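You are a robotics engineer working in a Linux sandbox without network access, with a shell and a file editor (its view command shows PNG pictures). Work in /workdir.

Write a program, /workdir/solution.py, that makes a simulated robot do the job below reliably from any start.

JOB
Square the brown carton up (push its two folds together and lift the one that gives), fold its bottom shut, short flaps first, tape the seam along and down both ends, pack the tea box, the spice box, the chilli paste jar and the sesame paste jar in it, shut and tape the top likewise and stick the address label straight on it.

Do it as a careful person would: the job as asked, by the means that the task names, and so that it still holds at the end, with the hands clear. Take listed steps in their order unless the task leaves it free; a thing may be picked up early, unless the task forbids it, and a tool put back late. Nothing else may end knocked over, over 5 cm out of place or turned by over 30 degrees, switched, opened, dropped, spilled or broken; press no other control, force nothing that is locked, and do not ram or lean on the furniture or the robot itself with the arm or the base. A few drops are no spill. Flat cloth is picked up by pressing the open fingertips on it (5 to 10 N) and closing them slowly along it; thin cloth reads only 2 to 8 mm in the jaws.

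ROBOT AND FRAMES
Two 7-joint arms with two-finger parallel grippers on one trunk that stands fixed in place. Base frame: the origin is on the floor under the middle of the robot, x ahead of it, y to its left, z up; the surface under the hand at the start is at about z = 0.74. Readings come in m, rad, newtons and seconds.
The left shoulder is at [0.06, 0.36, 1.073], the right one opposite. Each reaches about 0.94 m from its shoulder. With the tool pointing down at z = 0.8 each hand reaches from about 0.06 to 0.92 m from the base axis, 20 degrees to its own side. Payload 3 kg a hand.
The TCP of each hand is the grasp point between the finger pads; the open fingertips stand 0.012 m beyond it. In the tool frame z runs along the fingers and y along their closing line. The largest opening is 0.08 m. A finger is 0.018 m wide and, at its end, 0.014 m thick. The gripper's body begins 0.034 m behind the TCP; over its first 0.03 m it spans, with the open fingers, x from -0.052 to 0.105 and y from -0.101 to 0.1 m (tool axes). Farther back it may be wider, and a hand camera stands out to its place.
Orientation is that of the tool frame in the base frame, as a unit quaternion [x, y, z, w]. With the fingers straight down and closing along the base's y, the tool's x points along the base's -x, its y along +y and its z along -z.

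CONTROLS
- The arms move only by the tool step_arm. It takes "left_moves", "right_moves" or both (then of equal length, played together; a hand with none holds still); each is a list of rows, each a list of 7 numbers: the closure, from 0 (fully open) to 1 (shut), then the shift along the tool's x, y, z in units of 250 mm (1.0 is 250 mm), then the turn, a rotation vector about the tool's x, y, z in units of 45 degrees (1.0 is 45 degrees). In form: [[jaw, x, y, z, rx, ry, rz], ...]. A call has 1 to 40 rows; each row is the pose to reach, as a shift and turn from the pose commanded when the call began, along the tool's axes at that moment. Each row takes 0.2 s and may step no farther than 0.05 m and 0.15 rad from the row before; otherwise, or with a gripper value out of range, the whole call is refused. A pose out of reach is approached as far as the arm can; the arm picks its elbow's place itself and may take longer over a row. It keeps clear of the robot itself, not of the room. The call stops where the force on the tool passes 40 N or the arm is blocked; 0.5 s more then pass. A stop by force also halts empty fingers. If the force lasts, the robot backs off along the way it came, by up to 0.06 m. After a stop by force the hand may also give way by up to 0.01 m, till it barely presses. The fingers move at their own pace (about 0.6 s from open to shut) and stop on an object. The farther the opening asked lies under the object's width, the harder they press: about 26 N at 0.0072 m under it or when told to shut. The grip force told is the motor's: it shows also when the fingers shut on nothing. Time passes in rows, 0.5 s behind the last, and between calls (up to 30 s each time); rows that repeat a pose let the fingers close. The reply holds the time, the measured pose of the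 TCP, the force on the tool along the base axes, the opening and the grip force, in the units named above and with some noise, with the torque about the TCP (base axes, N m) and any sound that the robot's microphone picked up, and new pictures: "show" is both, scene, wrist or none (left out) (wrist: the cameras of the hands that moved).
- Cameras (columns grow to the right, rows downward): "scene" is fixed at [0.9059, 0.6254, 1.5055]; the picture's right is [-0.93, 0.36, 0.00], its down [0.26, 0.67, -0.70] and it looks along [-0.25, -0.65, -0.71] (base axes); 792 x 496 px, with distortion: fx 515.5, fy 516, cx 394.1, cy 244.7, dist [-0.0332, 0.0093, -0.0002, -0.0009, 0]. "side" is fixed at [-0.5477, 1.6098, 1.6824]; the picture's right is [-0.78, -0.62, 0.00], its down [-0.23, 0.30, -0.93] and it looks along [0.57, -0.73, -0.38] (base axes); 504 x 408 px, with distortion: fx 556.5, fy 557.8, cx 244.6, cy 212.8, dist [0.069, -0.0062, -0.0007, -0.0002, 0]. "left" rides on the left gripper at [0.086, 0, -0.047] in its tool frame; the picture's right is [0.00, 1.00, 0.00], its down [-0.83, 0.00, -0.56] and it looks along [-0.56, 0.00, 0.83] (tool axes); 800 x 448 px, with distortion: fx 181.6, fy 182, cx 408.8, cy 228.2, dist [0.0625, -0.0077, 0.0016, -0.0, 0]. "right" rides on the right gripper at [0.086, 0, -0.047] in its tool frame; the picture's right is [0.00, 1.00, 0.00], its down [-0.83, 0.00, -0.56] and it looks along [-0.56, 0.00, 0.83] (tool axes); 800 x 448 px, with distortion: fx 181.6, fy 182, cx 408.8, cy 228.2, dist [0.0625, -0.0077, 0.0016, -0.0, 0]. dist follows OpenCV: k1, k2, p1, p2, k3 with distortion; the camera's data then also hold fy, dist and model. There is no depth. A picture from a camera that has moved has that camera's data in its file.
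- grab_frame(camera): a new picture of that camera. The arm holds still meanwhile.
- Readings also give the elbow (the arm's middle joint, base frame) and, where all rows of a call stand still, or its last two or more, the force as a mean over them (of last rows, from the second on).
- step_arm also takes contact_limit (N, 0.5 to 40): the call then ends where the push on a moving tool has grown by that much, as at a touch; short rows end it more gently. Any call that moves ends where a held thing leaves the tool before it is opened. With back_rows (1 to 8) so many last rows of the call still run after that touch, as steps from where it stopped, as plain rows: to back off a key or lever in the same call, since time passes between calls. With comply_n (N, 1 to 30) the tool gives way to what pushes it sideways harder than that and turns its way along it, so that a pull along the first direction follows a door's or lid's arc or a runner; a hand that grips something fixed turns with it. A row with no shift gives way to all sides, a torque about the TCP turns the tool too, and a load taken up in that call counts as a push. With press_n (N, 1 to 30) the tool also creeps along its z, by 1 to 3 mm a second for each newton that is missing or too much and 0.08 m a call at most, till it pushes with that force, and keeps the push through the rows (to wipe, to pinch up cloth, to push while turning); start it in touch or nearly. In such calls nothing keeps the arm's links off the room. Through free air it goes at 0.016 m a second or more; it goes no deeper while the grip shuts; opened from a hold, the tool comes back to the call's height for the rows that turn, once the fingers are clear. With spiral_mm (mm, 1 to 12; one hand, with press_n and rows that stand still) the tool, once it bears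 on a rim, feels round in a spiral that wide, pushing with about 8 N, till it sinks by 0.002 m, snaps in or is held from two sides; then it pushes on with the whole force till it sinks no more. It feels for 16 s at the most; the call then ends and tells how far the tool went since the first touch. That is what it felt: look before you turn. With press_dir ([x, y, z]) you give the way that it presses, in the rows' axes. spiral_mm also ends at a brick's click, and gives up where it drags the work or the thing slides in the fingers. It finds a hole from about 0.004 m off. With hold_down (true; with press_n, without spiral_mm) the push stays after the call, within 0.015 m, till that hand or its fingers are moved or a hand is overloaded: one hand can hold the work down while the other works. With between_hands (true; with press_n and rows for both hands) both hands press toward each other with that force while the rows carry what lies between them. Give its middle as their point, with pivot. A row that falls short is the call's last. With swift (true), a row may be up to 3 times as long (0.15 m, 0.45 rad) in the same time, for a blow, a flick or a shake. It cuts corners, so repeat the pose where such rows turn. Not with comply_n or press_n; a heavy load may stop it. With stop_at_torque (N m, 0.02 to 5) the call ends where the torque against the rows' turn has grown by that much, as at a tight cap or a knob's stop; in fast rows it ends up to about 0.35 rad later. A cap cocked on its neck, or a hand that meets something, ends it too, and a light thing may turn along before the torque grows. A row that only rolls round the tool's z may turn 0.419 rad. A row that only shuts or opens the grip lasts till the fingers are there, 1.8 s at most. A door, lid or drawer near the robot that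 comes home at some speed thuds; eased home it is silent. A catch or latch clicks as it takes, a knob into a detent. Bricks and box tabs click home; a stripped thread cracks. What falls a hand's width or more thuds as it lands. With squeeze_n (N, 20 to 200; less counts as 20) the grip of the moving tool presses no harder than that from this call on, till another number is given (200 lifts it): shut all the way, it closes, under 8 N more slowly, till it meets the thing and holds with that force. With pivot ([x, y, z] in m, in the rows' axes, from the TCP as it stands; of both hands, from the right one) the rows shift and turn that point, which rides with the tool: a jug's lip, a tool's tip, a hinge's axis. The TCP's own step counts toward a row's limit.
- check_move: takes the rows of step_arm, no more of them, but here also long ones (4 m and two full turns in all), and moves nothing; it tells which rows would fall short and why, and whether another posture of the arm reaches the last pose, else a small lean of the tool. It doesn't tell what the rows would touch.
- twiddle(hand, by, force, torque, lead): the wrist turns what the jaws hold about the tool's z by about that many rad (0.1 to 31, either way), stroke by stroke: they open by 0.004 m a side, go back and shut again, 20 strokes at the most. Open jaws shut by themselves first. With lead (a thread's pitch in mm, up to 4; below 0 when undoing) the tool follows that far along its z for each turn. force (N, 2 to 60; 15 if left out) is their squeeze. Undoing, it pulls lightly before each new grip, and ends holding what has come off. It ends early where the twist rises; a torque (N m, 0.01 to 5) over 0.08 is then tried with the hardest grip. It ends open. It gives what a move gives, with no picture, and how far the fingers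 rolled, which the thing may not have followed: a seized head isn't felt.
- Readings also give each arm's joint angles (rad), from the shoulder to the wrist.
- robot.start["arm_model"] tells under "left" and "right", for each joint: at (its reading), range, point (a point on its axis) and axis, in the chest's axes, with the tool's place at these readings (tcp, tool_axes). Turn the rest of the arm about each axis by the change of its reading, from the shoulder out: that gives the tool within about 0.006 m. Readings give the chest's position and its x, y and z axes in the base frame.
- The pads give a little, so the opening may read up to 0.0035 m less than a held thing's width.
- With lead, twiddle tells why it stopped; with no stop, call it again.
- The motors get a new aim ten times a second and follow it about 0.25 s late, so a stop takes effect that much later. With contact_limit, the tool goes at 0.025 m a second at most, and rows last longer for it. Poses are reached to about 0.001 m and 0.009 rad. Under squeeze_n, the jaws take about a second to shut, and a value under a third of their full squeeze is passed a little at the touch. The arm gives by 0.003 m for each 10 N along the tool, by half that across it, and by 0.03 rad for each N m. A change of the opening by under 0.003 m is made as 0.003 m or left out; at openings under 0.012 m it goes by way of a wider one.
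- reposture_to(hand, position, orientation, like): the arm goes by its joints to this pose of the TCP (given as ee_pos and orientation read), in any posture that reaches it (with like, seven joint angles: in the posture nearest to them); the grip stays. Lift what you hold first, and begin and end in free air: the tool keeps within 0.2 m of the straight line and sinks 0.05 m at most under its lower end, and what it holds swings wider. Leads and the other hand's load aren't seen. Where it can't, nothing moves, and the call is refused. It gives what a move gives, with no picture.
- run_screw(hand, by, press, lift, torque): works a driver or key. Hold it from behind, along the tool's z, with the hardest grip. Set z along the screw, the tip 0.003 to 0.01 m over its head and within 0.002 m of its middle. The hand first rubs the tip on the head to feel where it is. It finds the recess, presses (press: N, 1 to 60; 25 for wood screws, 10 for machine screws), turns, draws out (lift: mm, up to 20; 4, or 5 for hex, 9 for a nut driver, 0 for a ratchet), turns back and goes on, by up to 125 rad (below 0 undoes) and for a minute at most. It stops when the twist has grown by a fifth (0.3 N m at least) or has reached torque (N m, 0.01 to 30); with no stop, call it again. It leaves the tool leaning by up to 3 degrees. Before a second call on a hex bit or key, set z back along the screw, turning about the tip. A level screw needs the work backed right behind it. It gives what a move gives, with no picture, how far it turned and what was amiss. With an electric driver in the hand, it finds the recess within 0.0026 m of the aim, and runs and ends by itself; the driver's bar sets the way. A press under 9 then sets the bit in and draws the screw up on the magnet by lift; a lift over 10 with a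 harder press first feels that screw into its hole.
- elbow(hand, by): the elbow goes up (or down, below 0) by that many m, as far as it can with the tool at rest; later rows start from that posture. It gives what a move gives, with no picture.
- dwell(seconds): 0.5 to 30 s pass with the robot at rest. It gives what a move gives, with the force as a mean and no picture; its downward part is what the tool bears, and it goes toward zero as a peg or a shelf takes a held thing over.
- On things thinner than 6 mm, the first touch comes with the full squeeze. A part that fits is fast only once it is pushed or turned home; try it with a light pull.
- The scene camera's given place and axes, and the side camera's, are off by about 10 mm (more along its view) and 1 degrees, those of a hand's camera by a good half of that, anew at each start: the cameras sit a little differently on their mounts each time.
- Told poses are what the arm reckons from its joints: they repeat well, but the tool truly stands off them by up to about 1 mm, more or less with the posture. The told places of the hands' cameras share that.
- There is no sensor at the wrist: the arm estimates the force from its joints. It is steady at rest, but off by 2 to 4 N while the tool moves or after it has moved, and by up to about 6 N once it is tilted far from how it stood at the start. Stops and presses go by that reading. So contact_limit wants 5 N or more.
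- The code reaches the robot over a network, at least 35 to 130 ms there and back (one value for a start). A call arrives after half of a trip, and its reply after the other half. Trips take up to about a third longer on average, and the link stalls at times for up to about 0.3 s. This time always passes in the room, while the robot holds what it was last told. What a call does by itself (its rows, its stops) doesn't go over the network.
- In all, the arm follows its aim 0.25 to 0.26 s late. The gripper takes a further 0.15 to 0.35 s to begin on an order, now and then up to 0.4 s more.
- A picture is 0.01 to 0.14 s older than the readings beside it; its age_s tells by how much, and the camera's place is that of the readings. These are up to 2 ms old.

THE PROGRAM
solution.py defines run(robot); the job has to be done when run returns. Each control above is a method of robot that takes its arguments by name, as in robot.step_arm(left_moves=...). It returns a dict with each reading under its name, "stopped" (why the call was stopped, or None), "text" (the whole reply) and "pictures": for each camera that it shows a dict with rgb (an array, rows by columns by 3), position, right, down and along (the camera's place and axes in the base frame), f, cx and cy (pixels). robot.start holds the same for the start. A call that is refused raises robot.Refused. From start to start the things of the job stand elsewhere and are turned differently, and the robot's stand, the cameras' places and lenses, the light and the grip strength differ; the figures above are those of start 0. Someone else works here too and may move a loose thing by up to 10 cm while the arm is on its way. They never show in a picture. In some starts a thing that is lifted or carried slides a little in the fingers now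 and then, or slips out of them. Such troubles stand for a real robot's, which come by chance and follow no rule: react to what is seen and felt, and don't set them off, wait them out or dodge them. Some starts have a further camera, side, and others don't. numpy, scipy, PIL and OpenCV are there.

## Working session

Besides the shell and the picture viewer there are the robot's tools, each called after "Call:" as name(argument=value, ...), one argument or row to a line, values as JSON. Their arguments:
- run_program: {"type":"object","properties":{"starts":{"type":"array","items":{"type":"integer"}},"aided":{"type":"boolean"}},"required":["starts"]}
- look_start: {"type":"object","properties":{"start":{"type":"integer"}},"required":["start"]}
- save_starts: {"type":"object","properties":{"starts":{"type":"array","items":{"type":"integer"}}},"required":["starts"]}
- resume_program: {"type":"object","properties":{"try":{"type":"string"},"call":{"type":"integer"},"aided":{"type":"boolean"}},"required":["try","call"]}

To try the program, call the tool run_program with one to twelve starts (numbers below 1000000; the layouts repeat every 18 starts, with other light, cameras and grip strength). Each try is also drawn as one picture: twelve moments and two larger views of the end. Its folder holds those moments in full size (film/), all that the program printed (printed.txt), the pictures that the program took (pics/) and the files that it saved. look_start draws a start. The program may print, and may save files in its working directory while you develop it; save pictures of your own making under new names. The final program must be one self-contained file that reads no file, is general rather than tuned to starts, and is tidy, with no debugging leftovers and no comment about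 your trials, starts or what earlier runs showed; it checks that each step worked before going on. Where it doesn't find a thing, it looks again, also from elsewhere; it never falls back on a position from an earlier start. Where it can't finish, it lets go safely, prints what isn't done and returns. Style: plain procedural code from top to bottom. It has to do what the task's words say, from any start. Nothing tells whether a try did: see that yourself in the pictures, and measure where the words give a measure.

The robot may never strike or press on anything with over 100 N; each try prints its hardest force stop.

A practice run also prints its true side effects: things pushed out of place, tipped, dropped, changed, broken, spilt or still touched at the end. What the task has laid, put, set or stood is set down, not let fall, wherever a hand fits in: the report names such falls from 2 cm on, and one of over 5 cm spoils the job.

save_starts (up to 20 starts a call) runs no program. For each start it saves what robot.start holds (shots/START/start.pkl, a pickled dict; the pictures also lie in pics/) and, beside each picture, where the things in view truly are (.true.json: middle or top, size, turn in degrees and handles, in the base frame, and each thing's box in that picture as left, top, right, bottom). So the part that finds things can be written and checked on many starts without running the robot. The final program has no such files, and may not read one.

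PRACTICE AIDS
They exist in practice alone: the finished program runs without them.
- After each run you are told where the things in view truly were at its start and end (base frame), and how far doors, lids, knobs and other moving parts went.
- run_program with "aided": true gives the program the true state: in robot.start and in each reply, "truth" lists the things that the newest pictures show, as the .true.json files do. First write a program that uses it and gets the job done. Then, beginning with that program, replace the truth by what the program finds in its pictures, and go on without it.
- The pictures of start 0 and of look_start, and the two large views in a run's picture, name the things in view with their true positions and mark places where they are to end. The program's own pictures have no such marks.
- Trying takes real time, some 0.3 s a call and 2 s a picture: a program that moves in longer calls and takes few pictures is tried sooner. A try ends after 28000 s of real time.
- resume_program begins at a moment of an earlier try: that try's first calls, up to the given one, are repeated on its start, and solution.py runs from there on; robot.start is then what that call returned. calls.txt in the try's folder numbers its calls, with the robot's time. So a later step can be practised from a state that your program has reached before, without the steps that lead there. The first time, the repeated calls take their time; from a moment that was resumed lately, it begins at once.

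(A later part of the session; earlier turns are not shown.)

```bash
cd /workdir && wc -l src/*.py && cat src/g_tape.py
```

```text
  206 src/a_base.py
  148 src/b_cam.py
  150 src/c_see.py
  192 src/d_things.py
  309 src/e_steps.py
  238 src/f_flaps.py
  495 src/g_tape.py
 1738 total


# ---------------------------------------------------------------- fetching the tape gun

GUN_OUTLINE = np.vstack([GUN[0], GUN[1][::5], block((0.1, -0.064, 0.004), (0.153, -0.03, 0.054)), [(-0.09, -0.017, 0.03)]])


def room(points):
    """How far the points stay from the carton, the label's feeder, the leaflet's board and a wall on the right."""
    gaps = [off_board(points), points[:, 1] - state['wall']]
    for pose, middle, size in ((state['places']['label'], X * 0.018, (0.07, 0.06, 0.075)),
                               (state['carton']['pose'], X * 0, (0.112, 0.08, state['carton']['middle'] + 0.11))):
        gaps.append((abs((points - placed(middle, pose)) @ rot(Z, pose[2])) - size).max(1))
    return np.min(gaps)


def slides_free(points, by):
    return min(room(points + by * share) for share in np.linspace(0.1, 1, 10)) > min(room(points), 0.005) - 0.005


def reachable(pose):
    """Whether the right hand can take this pose and has room there."""
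    return stretch('right', *pose[:2]) < 0.712 and abs(twist('right', *pose[:2])) < 145 and room(hand_points(pose)) > -0.006


def gun_grasp(pose):
    """The hand leans back so that the handle's end rests under the camera and the gun cannot swivel."""
    return placed((-0.042, -0.017, 0.029), pose), down(pose[2]) @ rot(Y, -15), 1


def holds_gun():
    return aim('right')[2] == 1 and 0.017 < opening('right') < 0.04


def lies_handy(pose):
    """Whether the gun can be taken for taping as it lies, and carried low to its spot beside the carton."""
    if pose[3] < 0 or abs(wrap(pose[2])) > 40 or not reachable(gun_grasp(pose)):
        return False
    points, way = np.vstack([on_gun(GUN_OUTLINE, pose), hand_points(gun_grasp(pose))]) + Z * 0.03, state['spots']['gun'] - pose
    return slides_free(points, X * way[0]) and slides_free(points + X * way[0], Y * way[1])


def end_grasp(pose):
    """A grasp at the handle's end from which the gun can be carried hanging, or None."""
    point = on_gun((-0.129, -0.017, 0.024), pose)
    grasps = [(point, down(pose[2] + turn) @ rot(Y, tilt), 0.4) for tilt in (0, 15, -15) for turn in (0, 180)]
    way = (state['spots']['gun'][:3] + vec(0.03, -0.06, 0) - point) * [1, 1, 0]
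    return next(filter(reachable, grasps), None) if slides_free(on_gun(GUN_OUTLINE[GUN_OUTLINE[:, 0] < 0.05], pose), way) else None


def look_at_gun():
    """Finds the gun from above, till it is seen at rest."""
    for _ in range(5):
        around = state['places']['tape gun']
        near, far = (placed((-0.075, -0.017, 0.17), around), down(around[2]), 0), (vec(around[0] - 0.07, around[1], TABLE + 0.29), down(), 0)
        pose = find_gun(look(right=near if lies_handy(around) else far), around, 0.2)
        if pose is None:
            move(right=at_height(aim('right'), TABLE + 0.29))
            seek('right', 'tape gun', lambda views, place: find_gun(views, place, 0.45))
            continue
        state['places']['tape gun'] = pose
        if np.linalg.norm((pose - around)[:2]) < 0.03 and pose[3] == around[3]:
            state['wall'] = min(state['wall'], on_gun(GUN_OUTLINE, pose)[:, 1].min())
            return pose
        move(right=at_height(aim('right'), TABLE + 0.29))
    raise RuntimeError('the tape gun is not to be seen')


def drag_gun(pose):
    """Slides a gun that lies awkwardly under the fingertips, the shortest way to where it can be taken."""
    top, outline = on_gun((0.03, -0.01, 0.052), pose), on_gun(GUN_OUTLINE, pose)
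    presses = [fingertips_on(top, Z, rot(X, lean) @ down(yaw)) for lean in (0, -8, 8) for yaw in (0, -45, 45, -90, 90)]
    for by in sorted(level_grid(*[np.linspace(-0.36, 0.36, 25)] * 2, 0).reshape(-1, 3), key=np.linalg.norm):
        ends = [pose + vec(*by, 0) * share for share in (0.7, 1)]
        if (top + by)[0] > state['edge'] + 0.05 and slides_free(outline, by) and all(lies_handy(end) or end_grasp(end) for end in ends):
            for press in presses:
                if all(reachable(shifted(press, by * share)) for share in np.linspace(0, 1, 6)):
                    descend(press, 0.02)
                    move(right=[shifted(press, -Z * 0.002)] * 2 + [shifted(press, by - Z * 0.002)] * 2, speed=0.04)
                    state['places']['tape gun'] = ends[1]
                    return rise()
    raise RuntimeError('the tape gun lies out of reach')


def descend(pose, gap=0):
    """Brings the right hand from above to gap over a pose, slowly where a wall may be near."""
    aside = Y * max(0, state['wall'] + 0.13 - pose[0][1])
    move(right=route('right', within_reach('right', at_height(shifted(pose, aside), aim('right')[0][2]))) + [shifted(pose, aside + Z * 0.1)])
    move(right=[shifted(pose, Z * 0.06), shifted(pose, Z * gap)], speed=0.05)


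def rise(height=0.29):
    """Opens the right hand and takes it up and off the wall."""
    start = aim('right')
    aside = Y * max(0, state['wall'] + 0.13 - start[0][1])
    move(right=[(None, None, 0.4)] * 4 * holds_gun() + [shifted(start, Z * 0.02)[:2], shifted(start, Z * 0.07, 0.4)], speed=0.08)
    move(right=within_reach('right', at_height(shifted(start, aside, 0.4), TABLE + height)))


def lay_gun_right(pose):
    """Lifts the gun by the end of its handle, so that it swivels and hangs, and lays it right side up beside the carton."""
    grasp, spot = end_grasp(pose), state['spots']['gun']
    hanging = within_reach('right', (grasp[0] + Z * 0.3, down(heading(grasp[1])), 1))

    def laying(x, y, z, tilt):
        return on_gun((x - 0.129, y - 0.017, z), spot), rot(Y, -tilt) @ down(heading(grasp[1]) - pose[2] + 90 * (pose[3] - 1)), 1

    descend(grasp)
    move(right=shifted(grasp, 0, 1), hold=5, squeeze_n=20)
    if (carry_gun([shifted(grasp, Z * 0.1, 1), hanging], speed=0.08)
            and carry_gun(laying(0.16, -0.04, 0.32, 0)[:1], speed=0.15)
            and carry_gun(route('right', laying(0.16, -0.04, 0.32, 0)) + [laying(0.16, 0, 0.31, 35)])
            and carry_gun([laying(0.09, 0, 0.28, 30), laying(0.02, 0, 0.24, 0), laying(0, 0, 0.038, -5)], speed=0.06)):
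        state['places']['tape gun'] = spot
    rise()
    relax('right')


def carry_gun(path, **options):
    """Moves the right hand with the gun. Tells whether that is still in the fingers; if not, it is looked for there."""
    stopped = holds_gun() and try_move(right=path, **options)
    if not holds_gun():
        state['places']['tape gun'] = vec(*aim('right')[0][:2], 0, -1)
    elif stopped:
        raise RuntimeError(stopped)
    return holds_gun()


def gun_over(pose, height):
    """The right hand's pose that holds the gun level over a place on the table."""
    offset, turn = state['held']
    axes = rot(Z, pose[2]) @ turn.T
    return placed(Z * height, pose) - axes @ offset, axes, 1


def low_way(pose):
    """Waypoints close over the table from the gun's place to its spot beside the carton, round the label's feeder."""
    spot = state['spots']['gun']
    return [gun_over(each, 0.035) for each in (pose, (spot[0], *pose[1:]), spot)]


def pick_gun():
    """Takes the gun by its handle and holds it beside the carton. Its place and axes in the hand are state['held']."""
    position, axes, _ = gun_grasp((0, 0, 0))
    state['held'] = axes.T @ (Z * TABLE - position), axes.T
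    for _ in range(10):
        pose = look_at_gun()
        state.setdefault('gun home', pose if lies_handy(pose) else state['gun start'])
        if lies_handy(pose):
            descend(shifted(gun_grasp(pose), 0, 0.4))
            try_move(right=gun_grasp(pose), hold=4, squeeze_n=200)
            if abs(opening('right') - 0.022) < 0.005 and carry_gun(low_way(pose)):
                return
            rise()
        elif end_grasp(pose):
            lay_gun_right(pose)
        else:
            drag_gun(pose)
    raise RuntimeError('the tape gun could not be taken')


def return_gun():
    """Lays the gun back where it was taken, and takes it up anew if it ends elsewhere."""
    home = state['gun home']
    for _ in range(4):
        if carry_gun(low_way(home)[:0:-1]) and carry_gun([gun_over(home, 0.035), gun_over(home, 0.012)], speed=0.07):
            try_move(right=gun_over(home, 0.001), speed=0.02, contact_limit=12)
            state['places']['tape gun'] = home
        rise(0.17 if holds_gun() else 0.29)
        miss = look_at_gun() - home
        if np.linalg.norm(miss[:2]) < 0.025 and abs(wrap(miss[2])) < 12 and not miss[3]:
            move(right=at_height(aim('right'), TABLE + 0.29))
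            del state['gun home']
            return
        pick_gun()
    raise RuntimeError('the tape gun could not be laid back')


# ---------------------------------------------------------------- taping

# The roller's middle on the gun, and its distance from the carton's middle on an end wall and from the top on the seam.
ROLLER, ON_WALL, ON_SEAM = vec(0.1415, -0.051, 0.029), 0.1205, 0.0115
# How far the tape goes down the end walls: nearly to the other seam's tape.
TAPE_END = -0.049


def roller_at(x, z, pitch, wedge=0):
    """The right hand's pose that brings the roller to that point over the seam, the gun pointing down by pitch.

    The hand is turned on by wedge about its fingers.
    """
    offset, turn = state['held']
    axes = rot(Z, state['carton']['pose'][2]) @ rot(Y, pitch) @ rot(X, 90) @ turn.T
    return on_carton(x, 0, z) - axes @ (offset + turn @ ROLLER), axes @ rot(Z, wedge), 1


def beside_carton(x, pitch):
    return shifted(roller_at(x, TAPE_END, pitch), -Y * 0.15)


def raising_way():
    """Waypoints that turn the gun from level over its spot to upright beside the carton."""
    spot = state['spots']['gun']
    return [gun_over(spot, 0.07), beside_carton(spot[0] + 0.08 - state['carton']['pose'][0], 45)]


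def inspect_gun():
    """Brings the gun behind the carton and sees with the left camera how it sits in the right hand."""
    move(right=raising_way() + [beside_carton(0.145, 90), roller_at(0.14, TAPE_END, 92)])
    views = look(left=(on_carton(0.08, 0.2, 0.15), leaning('left', 0, 40), 0))
    views += look(left=(on_carton(-0.04, 0.12, 0.15), rot(Z, -25) @ rot(Y, -40) @ down(), 0))
    position, axes = measured('right')
    offset, turn = state['held']

    def held(values):
        return vec(values[0], 0, values[1]) + rot(Y, values[2]) @ offset, rot(Y, values[2]) @ turn

    def shape(values):
        return [position + (held(values)[0] + part @ held(values)[1].T) @ axes.T for part in GUN]

    values, share = fit(views, shape, 'reddish yellowish', np.zeros(3), (0.005, 0.005, 5), (14, 8, 4, 3))
    print('gun in hand', np.round(values * [1000, 1000, 1], 1), round(share, 2))
    state['held'] = held(values)
    if share < 0.4:
        raise RuntimeError('the tape gun does not sit right in the hand')


def press_wall(end, z, pitch):
    """Presses the roller on an end wall with about 6 N, and returns the x and the wedge that keep it so.

    The fingers give way to it, and hold the more the farther the handle has wedged them apart.
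    """
    move(right=roller_at(end * (ON_WALL + 0.003), z, pitch), speed=0.03, hold=1)
    give = max(0.0009, 0.3 / state['reply']['right_finger_force'] - 0.0083)
    wedged, wedge, free = opening('right') + give - 0.0004, 1 + give / 0.00037, force('right')[0]
    for x in end * np.arange(ON_WALL, ON_WALL - 0.022, -0.0035):
        move(right=roller_at(x, z, pitch, end * wedge), speed=0.02, turn=0.15, hold=1)
        if opening('right') > wedged or end * (force('right')[0] - free) > 7:
            return x, end * wedge
    raise RuntimeError('the roller does not bear on the carton')


def press_seam(x, pitch):
    """Feels for the carton's top with the roller, which tells how far the gun has slid along its handle."""
    if not try_move(right=roller_at(x, 0.003, pitch), speed=0.008, contact_limit=6) or not holds_gun():
        raise RuntimeError('the roller does not meet the seam')
    slid = aim('right')[0][2] - roller_at(x, ON_SEAM, pitch)[0][2]
    print('slid', round(1000 * slid, 1))
    offset, turn = state['held']
    state['held'] = offset + turn @ X * slid, turn


def roll_tape():
    """Rolls the tape up the far end, along the seam and down the near end.

    The left hand holds the carton down meanwhile, first ahead of the gun and then beside it.
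    """
    yaw, pressed = state['carton']['pose'][2], ON_SEAM - 0.003
    ahead = fingertips_on(on_carton(-0.07, 0, -0.006), Z, rot(Z, yaw) @ rot(Y, -3) @ down(), 0.35)

    def beside(x, lean, rise=0):
        return fingertips_on(on_carton(x, 0.055, rise - 0.007), Z, leaning('left', yaw, lean), 0)

    move(left=shifted(ahead, Z * 0.08))
    move(left=shifted(ahead, Z * 0.012), right=roller_at(0.13, TAPE_END, 95), speed=0.06)
    move(left=ahead, speed=0.02)
    x, wedge = press_wall(1, TAPE_END, 95)
    move(right=[roller_at(x, -0.007, 95, wedge + 2), roller_at(ON_WALL + 0.001, -0.007, 95),
                roller_at(ON_WALL, 0.014, 95), roller_at(0.102, 0.023, 95)], speed=0.03, turn=0.3)
    press_seam(0.102, 95)
    move(left=ahead, speed=0.02)
    move(right=[roller_at(x, pressed, 95) for x in (0.102, 0.102, 0.035)], speed=0.03)
    move(left=[shifted(ahead, Z * 0.07), shifted(ahead, vec(0, 0.16, 0.07)), shifted(beside(0, 50, 0.07), Y * 0.05), beside(0, 50, 0.03)])
    move(left=beside(0, 50), speed=0.03)
    move(right=roller_at(-0.1025, pressed, 70), speed=0.04)
    move(left=beside(0.04, 50), speed=0.05)
    move(right=[roller_at(-0.1025 - 0.02 * cos(angle), 0.018 * sin(angle) - 0.0057, 31 + angle * 0.43) for angle in range(80, -1, -10)], speed=0.1)
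    move(left=[beside(0.04, lean) for lean in (42, 34, 26, 18, 10)])
    for _ in range(2):
        x, wedge = press_wall(-1, -0.016, 28)
        move(right=roller_at(x, TAPE_END, 28, wedge - 1), speed=0.03)
        if 'rip' in state['reply']['text']:
            break
    for pitches in (range(36, 52, 5), (55,), (59,), (64,), (70,)):
        move(right=[roller_at(x, TAPE_END, pitch, wedge - 1) for pitch in pitches], speed=0.08, hold=1)
        if 'snap' in state['reply']['text']:
            break
    move(right=[roller_at(-ON_WALL - 0.004, TAPE_END, 52), roller_at(-0.14, TAPE_END, 50)], speed=0.12)
    move(left=[beside(0.04, 10, 0.03), shifted(beside(0, 12, 0.12), Y * 0.16)])
    carry_gun([beside_carton(-0.14, 50)] + raising_way()[::-1])


def tape_is_whole():
    """Looks at both ends and tells whether the tape, which is more orange than the card, shows all the way."""
    yaw = state['carton']['pose'][2]
    contrasts = []
    for hand, end, axes in (('left', 1, rot(Y, -15) @ down(-180)), ('right', -1, down())):
        move_both(lambda each: (on_carton(-0.02, 0.24 * SIDE[each], 0.13), leaning(each, 0, 12), 0))
        view, = look(**{hand: (on_carton(0.14 * end, 0, 0.09), rot(Z, yaw) @ axes, 0)})
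        line = [(0.108, z) for z in np.linspace(-0.038, -0.014, 5)] + [(x, 0) for x in np.linspace(0.096, 0, 10)]
        points = np.array([[on_carton(end * x, y, z) for y in (-0.009, 0.009, -0.05, 0.05)] for x, z in line])
        rgb = sample(view, cv2.GaussianBlur(view['rgb'], (0, 0), 1), points) + 3
        warmth = np.log(rgb[..., 0] / rgb[..., 2])
        contrasts += list(warmth[:, :2].min(1) - warmth[:, 2:].mean(1))
    print('tape', ' '.join('%d' % (10 * max(0, c)) for c in contrasts))
    return min(contrasts) > 0.18


def tape_seam():
    push_carton('taping')
    pick_gun()
    inspect_gun()
    roll_tape()
    return_gun()
    check_flaps(HANDS, 88, 20)
    if not tape_is_whole():
        raise RuntimeError('the tape has gaps')
    look_at_carton()


# ---------------------------------------------------------------- the label

# From the label's middle to the right hand's grasp point, and from the seam to the label's middle on the carton.
LABEL_GRIP, LABEL_ASIDE = vec(-0.059, 0.018, 0), 0.032


def holding_label(along, point, yaw, slope, jaw=1):
    """The right hand's pose that brings a spot on the unbent label's middle line to that point.

    The hand reaches in a little from the left, as the gun may lie before the feeder.
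    """
    frame = rot(Z, yaw) @ rot(Y, slope)
    return point + frame @ (LABEL_GRIP - X * along), frame @ rot(Z, -25) @ rot(Y, -90) @ down(90), jaw


def pick_label():
    """Pinches the label's overhanging end and peels it off the feeder."""
    for _ in range(3):
        around = state['places']['label']
        pose = find_label(look(right=(placed((-0.06, 0, 0.17), around), down(around[2]) @ rot(Y, -25), 0)), around, 0.03)
        if pose is not None:
            break
        seek('right', 'label', lambda views, place: find_label(views, place, 0.2))
    else:
        raise RuntimeError('the label is not to be seen on its feeder')
    state['places']['label'] = pose

    def pinch(inset, rise, jaw):
        return holding_label(-0.046, placed((inset - 0.057, 0, 0.075 + rise), pose), pose[2], 40, jaw)

    move(right=pinch(-0.014, 0.1, 0.6))
    move(right=[pinch(-0.014, -0.002, 0.6), pinch(0.013, -0.002, 0.6)], speed=0.05)
    move(right=[pinch(0.013, 0.007, 0.85)] * 5 + [pinch(0.015, 0.015, 1)], hold=5, squeeze_n=200)
    move(right=pinch(0.021, 0.08, 1), speed=0.05)
    move(right=pinch(0, 0.2, 1))


def bent_label(pose):
    """The strips of the label that lies with its far end on the carton and curves up to the fingers."""
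    slopes = np.clip(np.degrees((np.arange(0.5, 6) * 0.019 - 0.035) / 0.064), 0, 56)
    line = np.cumsum([vec(0.057, 0, 0.1054)] + [vec(-cos(slope), 0, sin(slope)) * 0.019 for slope in slopes], 0)
    return [placed([point + Y * y for point in pair for y in (-0.038, 0.038)], pose) for pair in zip(line, line[1:])]


def lay_label():
    """Lays the label's free end on the carton, and lifts and lays it anew till the left camera sees it lie straight."""
    yaw = state['carton']['pose'][2]
    goal, shift = vec(*on_carton(0, LABEL_ASIDE, 0)[:2], yaw), np.zeros(3)

    def hold(chord, rise=0):
        pose, slope = goal + shift, 62 - chord / 4
        length = 0.116 * (1 - np.radians(slope - chord) ** 2 / 4)
        return holding_label(LABEL_GRIP[0], placed((0.057 - length * cos(chord), 0, 0.1054 + rise + length * sin(chord)), pose), pose[2], slope)

    move(left=(on_carton(0.1, 0.2, 0.17), down(yaw - 160), 0), right=hold(55, 0.04))
    for attempt in range(3):
        move(right=[hold(55, 0.012)] + [hold(chord) for chord in range(55, 24, -5)], speed=0.04)
        views = look(left=(on_carton(0.09, LABEL_ASIDE, 0.09), down(yaw - 180) @ rot(Y, -10), 0))
        seen, share = best_of([fit(views, bent_label, 'grey', goal + vec(0, 0.001, 1) * turn, (0.01, 0.01, 10), (12, 8, 4, 3))
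                               for turn in (0, -12, 12)])
        miss = seen - goal
        print('label lies', np.round(miss * [1000, 1000, 1], 1), round(share, 2))
        if share < 0.35:
            raise RuntimeError('the label is not in the fingers')
        if attempt == 2 or abs(miss[1]) < 0.005 and abs(miss[2]) < 2.5:
            return
        move(right=[hold(chord) for chord in range(30, 56, 5)] + [hold(55, 0.02)], speed=0.04)
        shift -= miss * [0, 1, 1]


def press_label():
    """Holds the label's far end down, lets go of the near end and dabs all of it on, as rubbing would drag the carton."""
    yaw = state['carton']['pose'][2]

    def touch(x, y, z, lean=0):
        return fingertips_on(on_carton(x, LABEL_ASIDE + y, z), Z, rot(Z, yaw) @ rot(Y, lean) @ down(-180))

    move(left=[touch(0.06, 0, 0.07, 20)] * 4 + [touch(0.038, 0, 0.025, 20)], speed=0.1)
    move(left=touch(0.038, 0, -0.002, 20), speed=0.03, hold=2)
    move(right=shifted(aim('right'), 0, 0.85), hold=3)
    move(right=shifted(aim('right'), rot(Z, yaw) @ vec(-0.04, 0, 0.01)), speed=0.02)
    move(right=shifted(aim('right'), vec(-0.03, -0.25, 0.12)))
    dabs = [(x, y) for x in np.linspace(0.047, -0.047, 6) for y in (-0.022, 0.022)]
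    move(left=[touch(0.038, 0, 0.012, 20)] + [touch(x, y, z) for x, y in dabs for z in (0.008, 0.002, -0.002, -0.002, 0.008)], speed=0.1)
    lift_hands()


def stick_label():
    pick_label()
    lay_label()
    press_label()
    yaw = look_at_carton()['pose'][2]
    goal = vec(*on_carton(0, LABEL_ASIDE, 0)[:2], yaw)
    views = look(left=(on_carton(0, 0, 0.1), down(yaw - 90), 0), right=shifted(aim('right'), -Y * 0.1))
    seen, share = fit(views, lambda pose: [placed(LABEL + Z * 0.1054, pose)], 'grey', goal, (0.01, 0.01, 10), (16, 8, 4, 3))
    print('label stuck', np.round((seen - goal) * [1000, 1000, 1], 1), round(share, 2))
    if share < 0.7 or abs(seen[2] - yaw) > 5:
        raise RuntimeError('the label does not lie flat and straight')


# ---------------------------------------------------------------- the job

def clear_hands():
    """Puts down what the hands hold, opens them and takes them up and aside."""
    if aim('left')[2] == 1 and opening('left') > 0.03:
        try_move(left=at_height(aim('left'), TABLE + 0.05), contact_limit=7)
    try_move(left=[(None, None, min(aim('left')[2], jaw_for(opening('left') + 0.009)))] * 3 + [at_height(aim('left'), 1.06)[:2]], speed=0.12)
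    if holds_gun():
        if aim('right')[1][2, 2] > -0.8:
            move(left=shifted(aim('left'), Y * 0.1), right=shifted(aim('right'), Z * 0.12), speed=0.08)
            carry_gun([shifted(roller_at(0, 0.1, 60), -Y * 0.15)] + raising_way()[::-1], speed=0.15)
        return_gun()
    elif 'gun home' in state and aim('right')[2] == 1:
        carry_gun(aim('right'))
    try_move(right=[(None, None, min(aim('right')[2], 0.8))] * 3 + [at_height(aim('right'), 1.06)[:2]], speed=0.12)
    for hand in HANDS:
        reposture(hand, (vec(0.55, 0.36 * SIDE[hand], 1.1), leaning(hand, 0, 12), 0))


def recover():
    """Frees the hands after a trouble and sees how the carton is now."""
    clear_hands()
    if 'carton' in state:
        look_at_carton(HANDS)
    elif 'tube' in state:
        look_at_tube()


STEPS = [
    ('find the things', survey),
    ('stand the goods aside', clear_goods),
    ('bring the carton to the working place', lambda: None),
    ('square the carton up', square_up),
    ('stand the carton bottom up', stand_up),
    ("fold the bottom's short flaps", fold_short_flaps),
    ('turn the carton lengthwise', lambda: turn_carton('taping')),
    ("fold the bottom's long flaps", fold_long_flaps),
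    ('tape the bottom', tape_seam),
    ('turn the carton over', turn_over),
    ('turn the carton crosswise', lambda: turn_carton('crosswise')),
    ("spread the top's short flaps", spread_flaps),
    ('turn the carton lengthwise', lambda: turn_carton('taping')),
    ("spread the top's long flaps", spread_flaps),
    ('pack the goods', pack_goods),
    ("fold the top's short flaps", lambda: gather_flaps(('far', 'near'), 106)),
    ("raise the top's long flaps", lambda: gather_flaps(HANDS, 2)),
    ("fold the top's long flaps", fold_long_flaps),
    ('tape the top', tape_seam),
    ('stick the label on', stick_label),
]


def attempt(step, robot):
    """Runs a step and returns what went wrong, or None."""
    try:
        step()
    except (RuntimeError, robot.Refused) as trouble:
        return str(trouble) or 'a move was refused'
    return None


def run(robot):
    begin(robot)
    for index, (name, step) in enumerate(STEPS):
        trouble = attempt(step, robot)
        for _ in range(2):
            if trouble:
                print(f'Trying again to {name}: {trouble}.')
                trouble = attempt(recover, robot) or attempt(step, robot)
        if trouble:
            print(f'Could not {name}: {trouble}. Not done:', '; '.join(name for name, _ in STEPS[index:]) + '.')
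            break
    else:
        print('The carton is packed, taped and labelled.')
    attempt(clear_hands, robot)
```

```bash
cd /workdir && cat src/a_base.py src/b_cam.py && cat b.py x3.py x1.py
```

```text
"""Sets up the flat carton, tapes its bottom, packs it, tapes its top and sticks the label on it.

Lengths are in metres, angles in degrees, places in the base frame.
"""
import cv2
import numpy as np
from scipy.optimize import least_squares
from scipy.spatial.transform import Rotation

TABLE = 0.74
HANDS = ('left', 'right')
SIDE = {'left': 1, 'right': -1}
X, Y, Z = np.eye(3)

state = {}


# ---------------------------------------------------------------- geometry

def vec(*values):
    return np.array(values, float)


def unit(v):
    return v / np.linalg.norm(v, axis=-1, keepdims=True)


def sin(angle):
    return np.sin(np.radians(angle))


def cos(angle):
    return np.cos(np.radians(angle))


def wrap(angle, period=360):
    return (angle + period / 2) % period - period / 2


def rot(axis, angle):
    return Rotation.from_rotvec(axis * np.radians(angle)).as_matrix()


def down(yaw=0):
    """Tool axes with the fingers pointing down; at yaw 0 the hand camera is on the robot's side."""
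    return rot(Z, yaw) @ np.diag([-1.0, 1.0, -1.0])


def bearing(hand, point):
    """Direction of a point as seen from that arm's shoulder."""
    return np.degrees(np.arctan2(point[1] - 0.36 * SIDE[hand], point[0] - 0.06))


# ---------------------------------------------------------------- moving

def measured(hand):
    reply = state['reply']
    return vec(*reply[hand + '_ee_pos']), Rotation.from_quat(reply[hand + '_orientation']).as_matrix()


def force(hand):
    return vec(*state['reply'][hand + '_wrist_force'])


def opening(hand):
    return state['reply'][hand + '_width']


def aim(hand):
    """The (position, axes, jaw) that the hand was last told to take."""
    return state['aim'][hand]


def accept_pose(hand, share=1.0):
    """Shifts the aim toward the measured pose, as the robot itself does at a stop."""
    (position, axes, jaw), (true_position, true_axes) = aim(hand), measured(hand)
    turn = Rotation.from_matrix(axes.T @ true_axes).as_rotvec()
    state['aim'][hand] = position + share * (true_position - position), axes @ Rotation.from_rotvec(share * turn).as_matrix(), jaw


def accept_poses():
    for hand in HANDS:
        accept_pose(hand)


def interpolate(paths, speed, turn):
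    """Cuts the hands' waypoints into rows of equal number; None in a waypoint keeps that value."""
    now = {hand: aim(hand) for hand in paths}
    rows = {hand: [] for hand in paths}
    for index in range(max(map(len, paths.values()))):
        goals, turns, count = {}, {}, 1
        for hand, path in paths.items():
            given = (*path[min(index, len(path) - 1)], None, None)
            goals[hand] = tuple(old if new is None else new for old, new in zip(now[hand], given))
            turns[hand] = Rotation.from_matrix(now[hand][1].T @ goals[hand][1]).as_rotvec()
            pace = min(speed, 0.12 if goals[hand][0][2] < TABLE + 0.07 else 0.245)
            count = max(count, np.linalg.norm(goals[hand][0] - now[hand][0]) / (0.2 * pace),
                        np.linalg.norm(turns[hand]) / min(0.145, 0.2 * turn))
        for share in np.linspace(0, 1, int(np.ceil(count - 1e-6)) + 1)[1:]:
            for hand, (position, axes, _) in now.items():
                rows[hand].append((position + share * (goals[hand][0] - position),
                                   axes @ Rotation.from_rotvec(share * turns[hand]).as_matrix(), goals[hand][2]))
        now = goals
    return rows


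def try_move(left=None, right=None, speed=0.22, turn=0.72, hold=0, show=None, **options):
    """Moves the hands through waypoints (position, axes, jaw). Returns why they stopped short, or None."""
    paths = {hand: [path] if isinstance(path, tuple) else path
             for hand, path in zip(HANDS, (left, right)) if path is not None}
    rows = {hand: poses + poses[-1:] * hold for hand, poses in interpolate(paths, speed, turn).items()}
    while any(rows.values()):
        steps = {}
        for hand, poses in rows.items():
            origin, base, _ = aim(hand)
            steps[hand] = np.array([[jaw, *(base.T @ (position - origin) / 0.25),
                                     *(Rotation.from_matrix(base.T @ axes).as_rotvec(degrees=True) / 45)]
                                    for position, axes, jaw in poses[:40]])
        count = min(np.cumprod(np.linalg.norm(step[:, 4:], axis=1) < 2.9).sum() for step in steps.values())
        arguments = {hand + '_moves': step[:count].tolist() for hand, step in steps.items()}
        for hand, poses in rows.items():
            state['aim'][hand], rows[hand] = poses[count - 1], poses[count:]
        if show and not any(rows.values()):
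            arguments['show'] = show
        reply = state['reply'] = state['robot'].step_arm(**arguments, **options)
        stopped = reply['stopped'] or ('a pose was out of reach' if 'out of reach' in reply['text'] else None)
        if stopped:
            accept_poses()
            return stopped
    return None


def move(**arguments):
    stopped = try_move(**arguments)
    if stopped:
        raise RuntimeError(stopped)


def move_both(path, **arguments):
    """Moves each hand through the waypoints that path(hand) gives."""
    move(**{hand: path(hand) for hand in HANDS}, **arguments)


def shifted(pose, by, jaw=None):
    return pose[0] + by, pose[1], pose[2] if jaw is None else jaw


def at_height(pose, height):
    return shifted(pose, Z * (height - pose[0][2]))


def heading(axes):
    return np.degrees(np.arctan2(-axes[1, 0], -axes[0, 0]))


def twist(hand, position, axes):
    """How far a downward hand's last joint is from the middle of its range, which ends at 164 degrees."""
    return wrap(heading(axes) - bearing(hand, position) + 45 * SIDE[hand])


def stretch(hand, position, axes):
    """Distance from the shoulder to the wrist, which cannot pass 0.72."""
    arm = position - 0.207 * axes[:, 2] - vec(0.06, 0.36 * SIDE[hand], 1.073)
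    return np.linalg.norm(arm - 0.088 * unit(arm - (arm @ axes[:, 2]) * axes[:, 2]))


def within_reach(hand, pose):
    """The pose, drawn in toward the shoulder as far as the arm needs."""
    for _ in range(30):
        if stretch(hand, *pose[:2]) > 0.7:
            pose = shifted(pose, rot(Z, bearing(hand, pose[0])) @ X * -0.01)
    return pose


def route(hand, goal):
    """Waypoints to a goal that turn a downward hand the way its last joint allows."""
    position, axes, _ = aim(hand)
    turn = twist(hand, *goal[:2]) + bearing(hand, goal[0]) - twist(hand, position, axes) - bearing(hand, position)
    return [((position + goal[0]) / 2, down(heading(axes) + turn / 2), goal[2]), goal] if abs(turn) > 150 else [goal]


def reposture(hand, pose):
    """Takes a downward pose in free air by way of the joints, with the elbow over the arm and the wrist unwound."""
    position, axes, _ = pose
    like = [np.radians(-SIDE[hand] * bearing(hand, position)), 0.2, 0, 1.9, 0, 1.0,
            np.radians(SIDE[hand] * twist(hand, position, axes) - 45)]
    try:
        state['reply'] = state['robot'].reposture_to(hand=hand, position=position.tolist(), like=list(map(float, like)),
                                                     orientation=Rotation.from_matrix(axes).as_quat().tolist())
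    except state['robot'].Refused:
        return
    state['aim'][hand] = position, axes, aim(hand)[2]
    if state['reply']['stopped']:
        accept_poses()


def relax(hand):
    """Brings the elbow back where it has wandered sideways."""
    if abs(state['reply'][hand + '_joint angles'][2]) > 0.55:
        reposture(hand, aim(hand))


def begin(robot):
    state.clear()
    state.update(robot=robot, reply=robot.start, mount={hand: np.zeros(6) for hand in HANDS}, packed=set(), wall=-0.52)
    state['aim'] = {hand: (*measured(hand), 0.0) for hand in HANDS}


# ---------------------------------------------------------------- hand cameras

def block(low, high):
    """The eight corners of an axis-parallel block."""
    return np.array([[x, y, z] for x in (low[0], high[0]) for y in (low[1], high[1]) for z in (low[2], high[2])])


def drum(x, y, radius, low, high):
    """Points on the two rims of an upright cylinder."""
    return np.array([[x + radius * cos(a), y + radius * sin(a), z] for a in range(0, 360, 15) for z in (low, high)])


def hand_solids(hand):
    """Generous convex solids around the fingers, the gripper's body, the camera, the wrist and a held good."""
    position, axes = measured(hand)
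    half = opening(hand) / 2
    finger = np.vstack([block((-0.012, half - 0.003, 0.015), (0.012, half + 0.018, -0.01)),
                        block((-0.014, half - 0.003, -0.025), (0.014, half + 0.03, -0.04))])
    solids = [finger, finger * [1, -1, 1], block((-0.055, -0.105, -0.036), (0.034, 0.105, -0.13)),
              block((0.1, -0.03, -0.05), (0.12, 0.03, -0.12)), drum(0, 0, 0.06, -0.11, -0.28)]
    if hand == 'left' and aim(hand)[2] == 1:
        solids.append(block((-0.04, -half - 0.004, -0.02), (0.04, half + 0.004, 0.07)))
    return [position + solid @ axes.T for solid in solids]


def camera(view):
    """Place and axes (right, down, along) of a view, corrected for how the camera sits on its mount."""
    error = state['mount'][view['hand']]
    return view['place'] + view['axes'] @ error[:3], view['axes'] @ Rotation.from_rotvec(error[3:]).as_matrix()


def project(view, points):
    local = (points - view['camera'][0]) @ view['camera'][1]
    return local[..., :2] / np.maximum(local[..., 2:], 0.004) * view['focal'] + view['centre']


def draw(view, solids):
    """Mask of the pixels that the convex solids cover."""
    mask = np.zeros(view['rgb'].shape[:2], np.uint8)
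    for solid in solids:
        if ((solid - view['camera'][0]) @ view['camera'][1][:, 2]).min() > 0.004:
            cv2.fillConvexPoly(mask, cv2.convexHull(np.int32(project(view, solid) * 16)), 1, shift=4)
    return mask > 0


def update_view(view):
    view['camera'] = camera(view)
    view['clear'] = view['covered'] & ~draw(view, view['hands'])


def take_views(hands):
    """The undistorted pictures of these hands' cameras from the last reply, with the hands masked."""
    views = []
    for hand in hands:
        picture = state['reply']['pictures'][hand]
        lens = np.array([[picture['f'], 0, picture['cx']], [0, picture.get('fy', picture['f']), picture['cy']], [0, 0, 1]])
        size = picture['rgb'].shape[1::-1]
        u, v = cv2.initUndistortRectifyMap(lens, vec(*picture.get('dist', [0] * 5)), None, lens, size, cv2.CV_32FC1)
        axes = Rotation.from_matrix(np.column_stack([picture[key] for key in ('right', 'down', 'along')])).as_matrix()
        views.append(dict(hand=hand, place=vec(*picture['position']), axes=axes, focal=np.diag(lens)[:2],
                          centre=lens[:2, 2], rgb=cv2.remap(np.ascontiguousarray(picture['rgb']), u, v, cv2.INTER_CUBIC),
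                          covered=(u > 1) & (v > 2) & (u < size[0] - 2) & (v < size[1] - 2),
                          hands=[solid for each in HANDS if each in (hand, 'left') or aim(each)[2] < 1
                                 for solid in hand_solids(each)]))
        update_view(views[-1])
    return views


def look(**poses):
    """Moves the named hands to these poses, as far as their reach and a wall on the right allow, and returns their views."""
    poses = {hand: shifted(pose, Y * max(0, state['wall'] + 0.13 - pose[0][1])) for hand, pose in poses.items()}
    move(**{hand: route(hand, within_reach(hand, pose)) for hand, pose in poses.items()}, hold=1, show='wrist')
    for hand in poses:
        accept_pose(hand, 0.5)
    return take_views(poses)


def sample(view, image, points):
    """An image's values where a grid of points falls in the view."""
    pixels = np.float32(np.clip(project(view, points), -9, 9999))
    return cv2.remap(np.float32(image), pixels[..., 0], pixels[..., 1], cv2.INTER_LINEAR)


def features(view, axes):
    """Directions (camera axes) and descriptors of the features seen when the view is turned to look along axes."""
    steps = np.arange(-400, 400) / 230
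    grid = np.stack([*np.meshgrid(steps, steps[100:-100]), np.ones((600, 800))], -1) @ axes.T + view['camera'][0]
    grey = np.uint8(255 * (sample(view, view['rgb'][..., 1], grid) / 255) ** 0.7)
    usable = cv2.erode(np.uint8(sample(view, view['clear'], grid) > 0.99), np.ones((13, 13), np.uint8))
    sift = cv2.SIFT_create(600, contrastThreshold=0.02, enable_precise_upscale=True)
    points = {point.pt: cv2.KeyPoint(*point.pt, point.size, 0, 0, point.octave)
              for point in sift.detect(grey, usable) if point.size < 12}
    if len(points) < 3:
        return None
    points, descriptors = sift.compute(grey, list(points.values()))
    directions = np.array([[(point.pt[0] - 400) / 230, (point.pt[1] - 300) / 230, 1] for point in points])
    return unit(directions) @ axes.T @ view['camera'][1], descriptors


def match_features(views):
    """Features seen in two views, as arrays of both views' numbers and of both directions."""
    numbers, directions = [], []
    for tilt in (0, -55, 70):
        found = [(number, *seen) for number, view in enumerate(views) if (seen := features(view, rot(Y, tilt) @ down(90)))]
        for count, (first, rays, descriptors) in enumerate(found):
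            for second, other_rays, other_descriptors in found[:count]:
                for best, runner_up in cv2.BFMatcher().knnMatch(descriptors, other_descriptors, 2):
                    if best.distance < 0.7 * runner_up.distance:
                        numbers.append((first, second))
                        directions.append((rays[best.queryIdx], other_rays[best.trainIdx]))
    return np.array(numbers), np.array(directions)


def calibrate(views, matches, flat=None):
    """Finds how both cameras sit on their mounts, and returns the places of the features.

    The two rays to a feature must meet and, where the flat carton's pose is given, its print must lie at its true height.
    """
    numbers, directions = matches
    spread = np.tile([0.005] * 3 + [0.01] * 3, 2)

    def meet(errors):
        state['mount'] = dict(zip(HANDS, np.split(errors * spread, 2)))
        places, axes = (np.array(part)[numbers] for part in zip(*map(camera, views)))
        a, b = np.einsum('nkij,nkj->kni', axes, directions)
        base, normal = places[:, 1] - places[:, 0], np.cross(a, b)
        angles = (normal * unit(base)).sum(1) / np.sqrt(2.02 - (a * unit(base)).sum(1) ** 2 - (b * unit(base)).sum(1) ** 2)
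        depth = (np.cross(base, b) * normal).sum(1) / ((normal ** 2).sum(1) + 1e-9)
        return angles, places[:, 0] + a * depth[:, None], np.linalg.norm(normal, axis=1)

    def misses(errors):
        angles, points, _ = meet(errors)
        return np.concatenate([angles, 1.5 * (points[printed, 2] - TABLE - 0.0125), errors * 0.0007])

    errors = np.concatenate([state['mount'][hand] for hand in HANDS]) / spread
    angles, points, parallax = meet(errors)
    printed = np.zeros(len(angles), bool)
    if flat is not None:
        local = (points - placed([0, -0.075, 0.0125], flat)) @ rot(Z, flat[2])
        printed = (abs(local) < [0.045, 0.08, 0.025]).all(1) & (abs(angles) < 0.004) & (parallax > 0.3)
    for scale in (0.01, 0.004, 0.002):
        errors = least_squares(misses, errors, loss='cauchy', f_scale=scale, max_nfev=30).x
    angles, points, parallax = meet(errors)
    for view in views:
        update_view(view)
    return points[(abs(angles) < 0.003) & (parallax > 0.2)]
"""b.py FIRST LAST [run dir] [scene=1,2] [x=extra.py]: builds the development solution"""
import sys, glob, pickle, base64, py_compile
a = [x for x in sys.argv[1:] if '=' not in x]; o = dict(x.split('=') for x in sys.argv[1:] if '=' in x)
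saved = ''
if len(a) > 2:
    m = pickle.load(open(f'/workdir/runs/{a[2]}/marks.pkl', 'rb'))[int(o.get('mark', a[0]))]; saved = base64.b64encode(m).decode(); print('resume at call', pickle.loads(m)['calls'])
s = ''.join(open(f).read() for f in sorted(glob.glob('/workdir/src/*.py')))
if 'x' in o: s += '\n' + open(o['x']).read()
s += f"\nFIRST, LAST, SAVED, SCENE = {a[0]}, {a[1]}, '{saved}', [{o.get('scene', '')}]\n" + open('/workdir/dev/devtail.py').read()
open('/workdir/solution.py', 'w').write(s); py_compile.compile('/workdir/solution.py', doraise=True)
def attempt(step, robot):
    step()
def patched():
    p, sp = state['places'], state['spots']
    if 'gun' not in sp:
        g = state['gun start'] = p['tape gun'] = vec(*p['tape gun'][:3], 1)
        state['wall'] = min(-0.52, hand_points(gun_grasp(g))[:, 1].min() - 0.004); state['edge'] = sp['crosswise'][0] - 0.137
        sp['gun'] = vec(min(sp['taping'][0] + .03, p['label'][0] - .26), sp['taping'][1] - .21, 0, 1)
    state['aim'] = {h: (*measured(h), 0.0) for h in HANDS}
    p['tape gun'] = vec(*aim('right')[0][:2], 0, -1)
    if aim('right')[1][2, 2] > -0.9: recover()
    rise(); DEV["q"] = 1
    tape_seam()
STEPS[8] = STEPS[18] = ('tape', patched)
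def attempt(step, robot):
    step()
```

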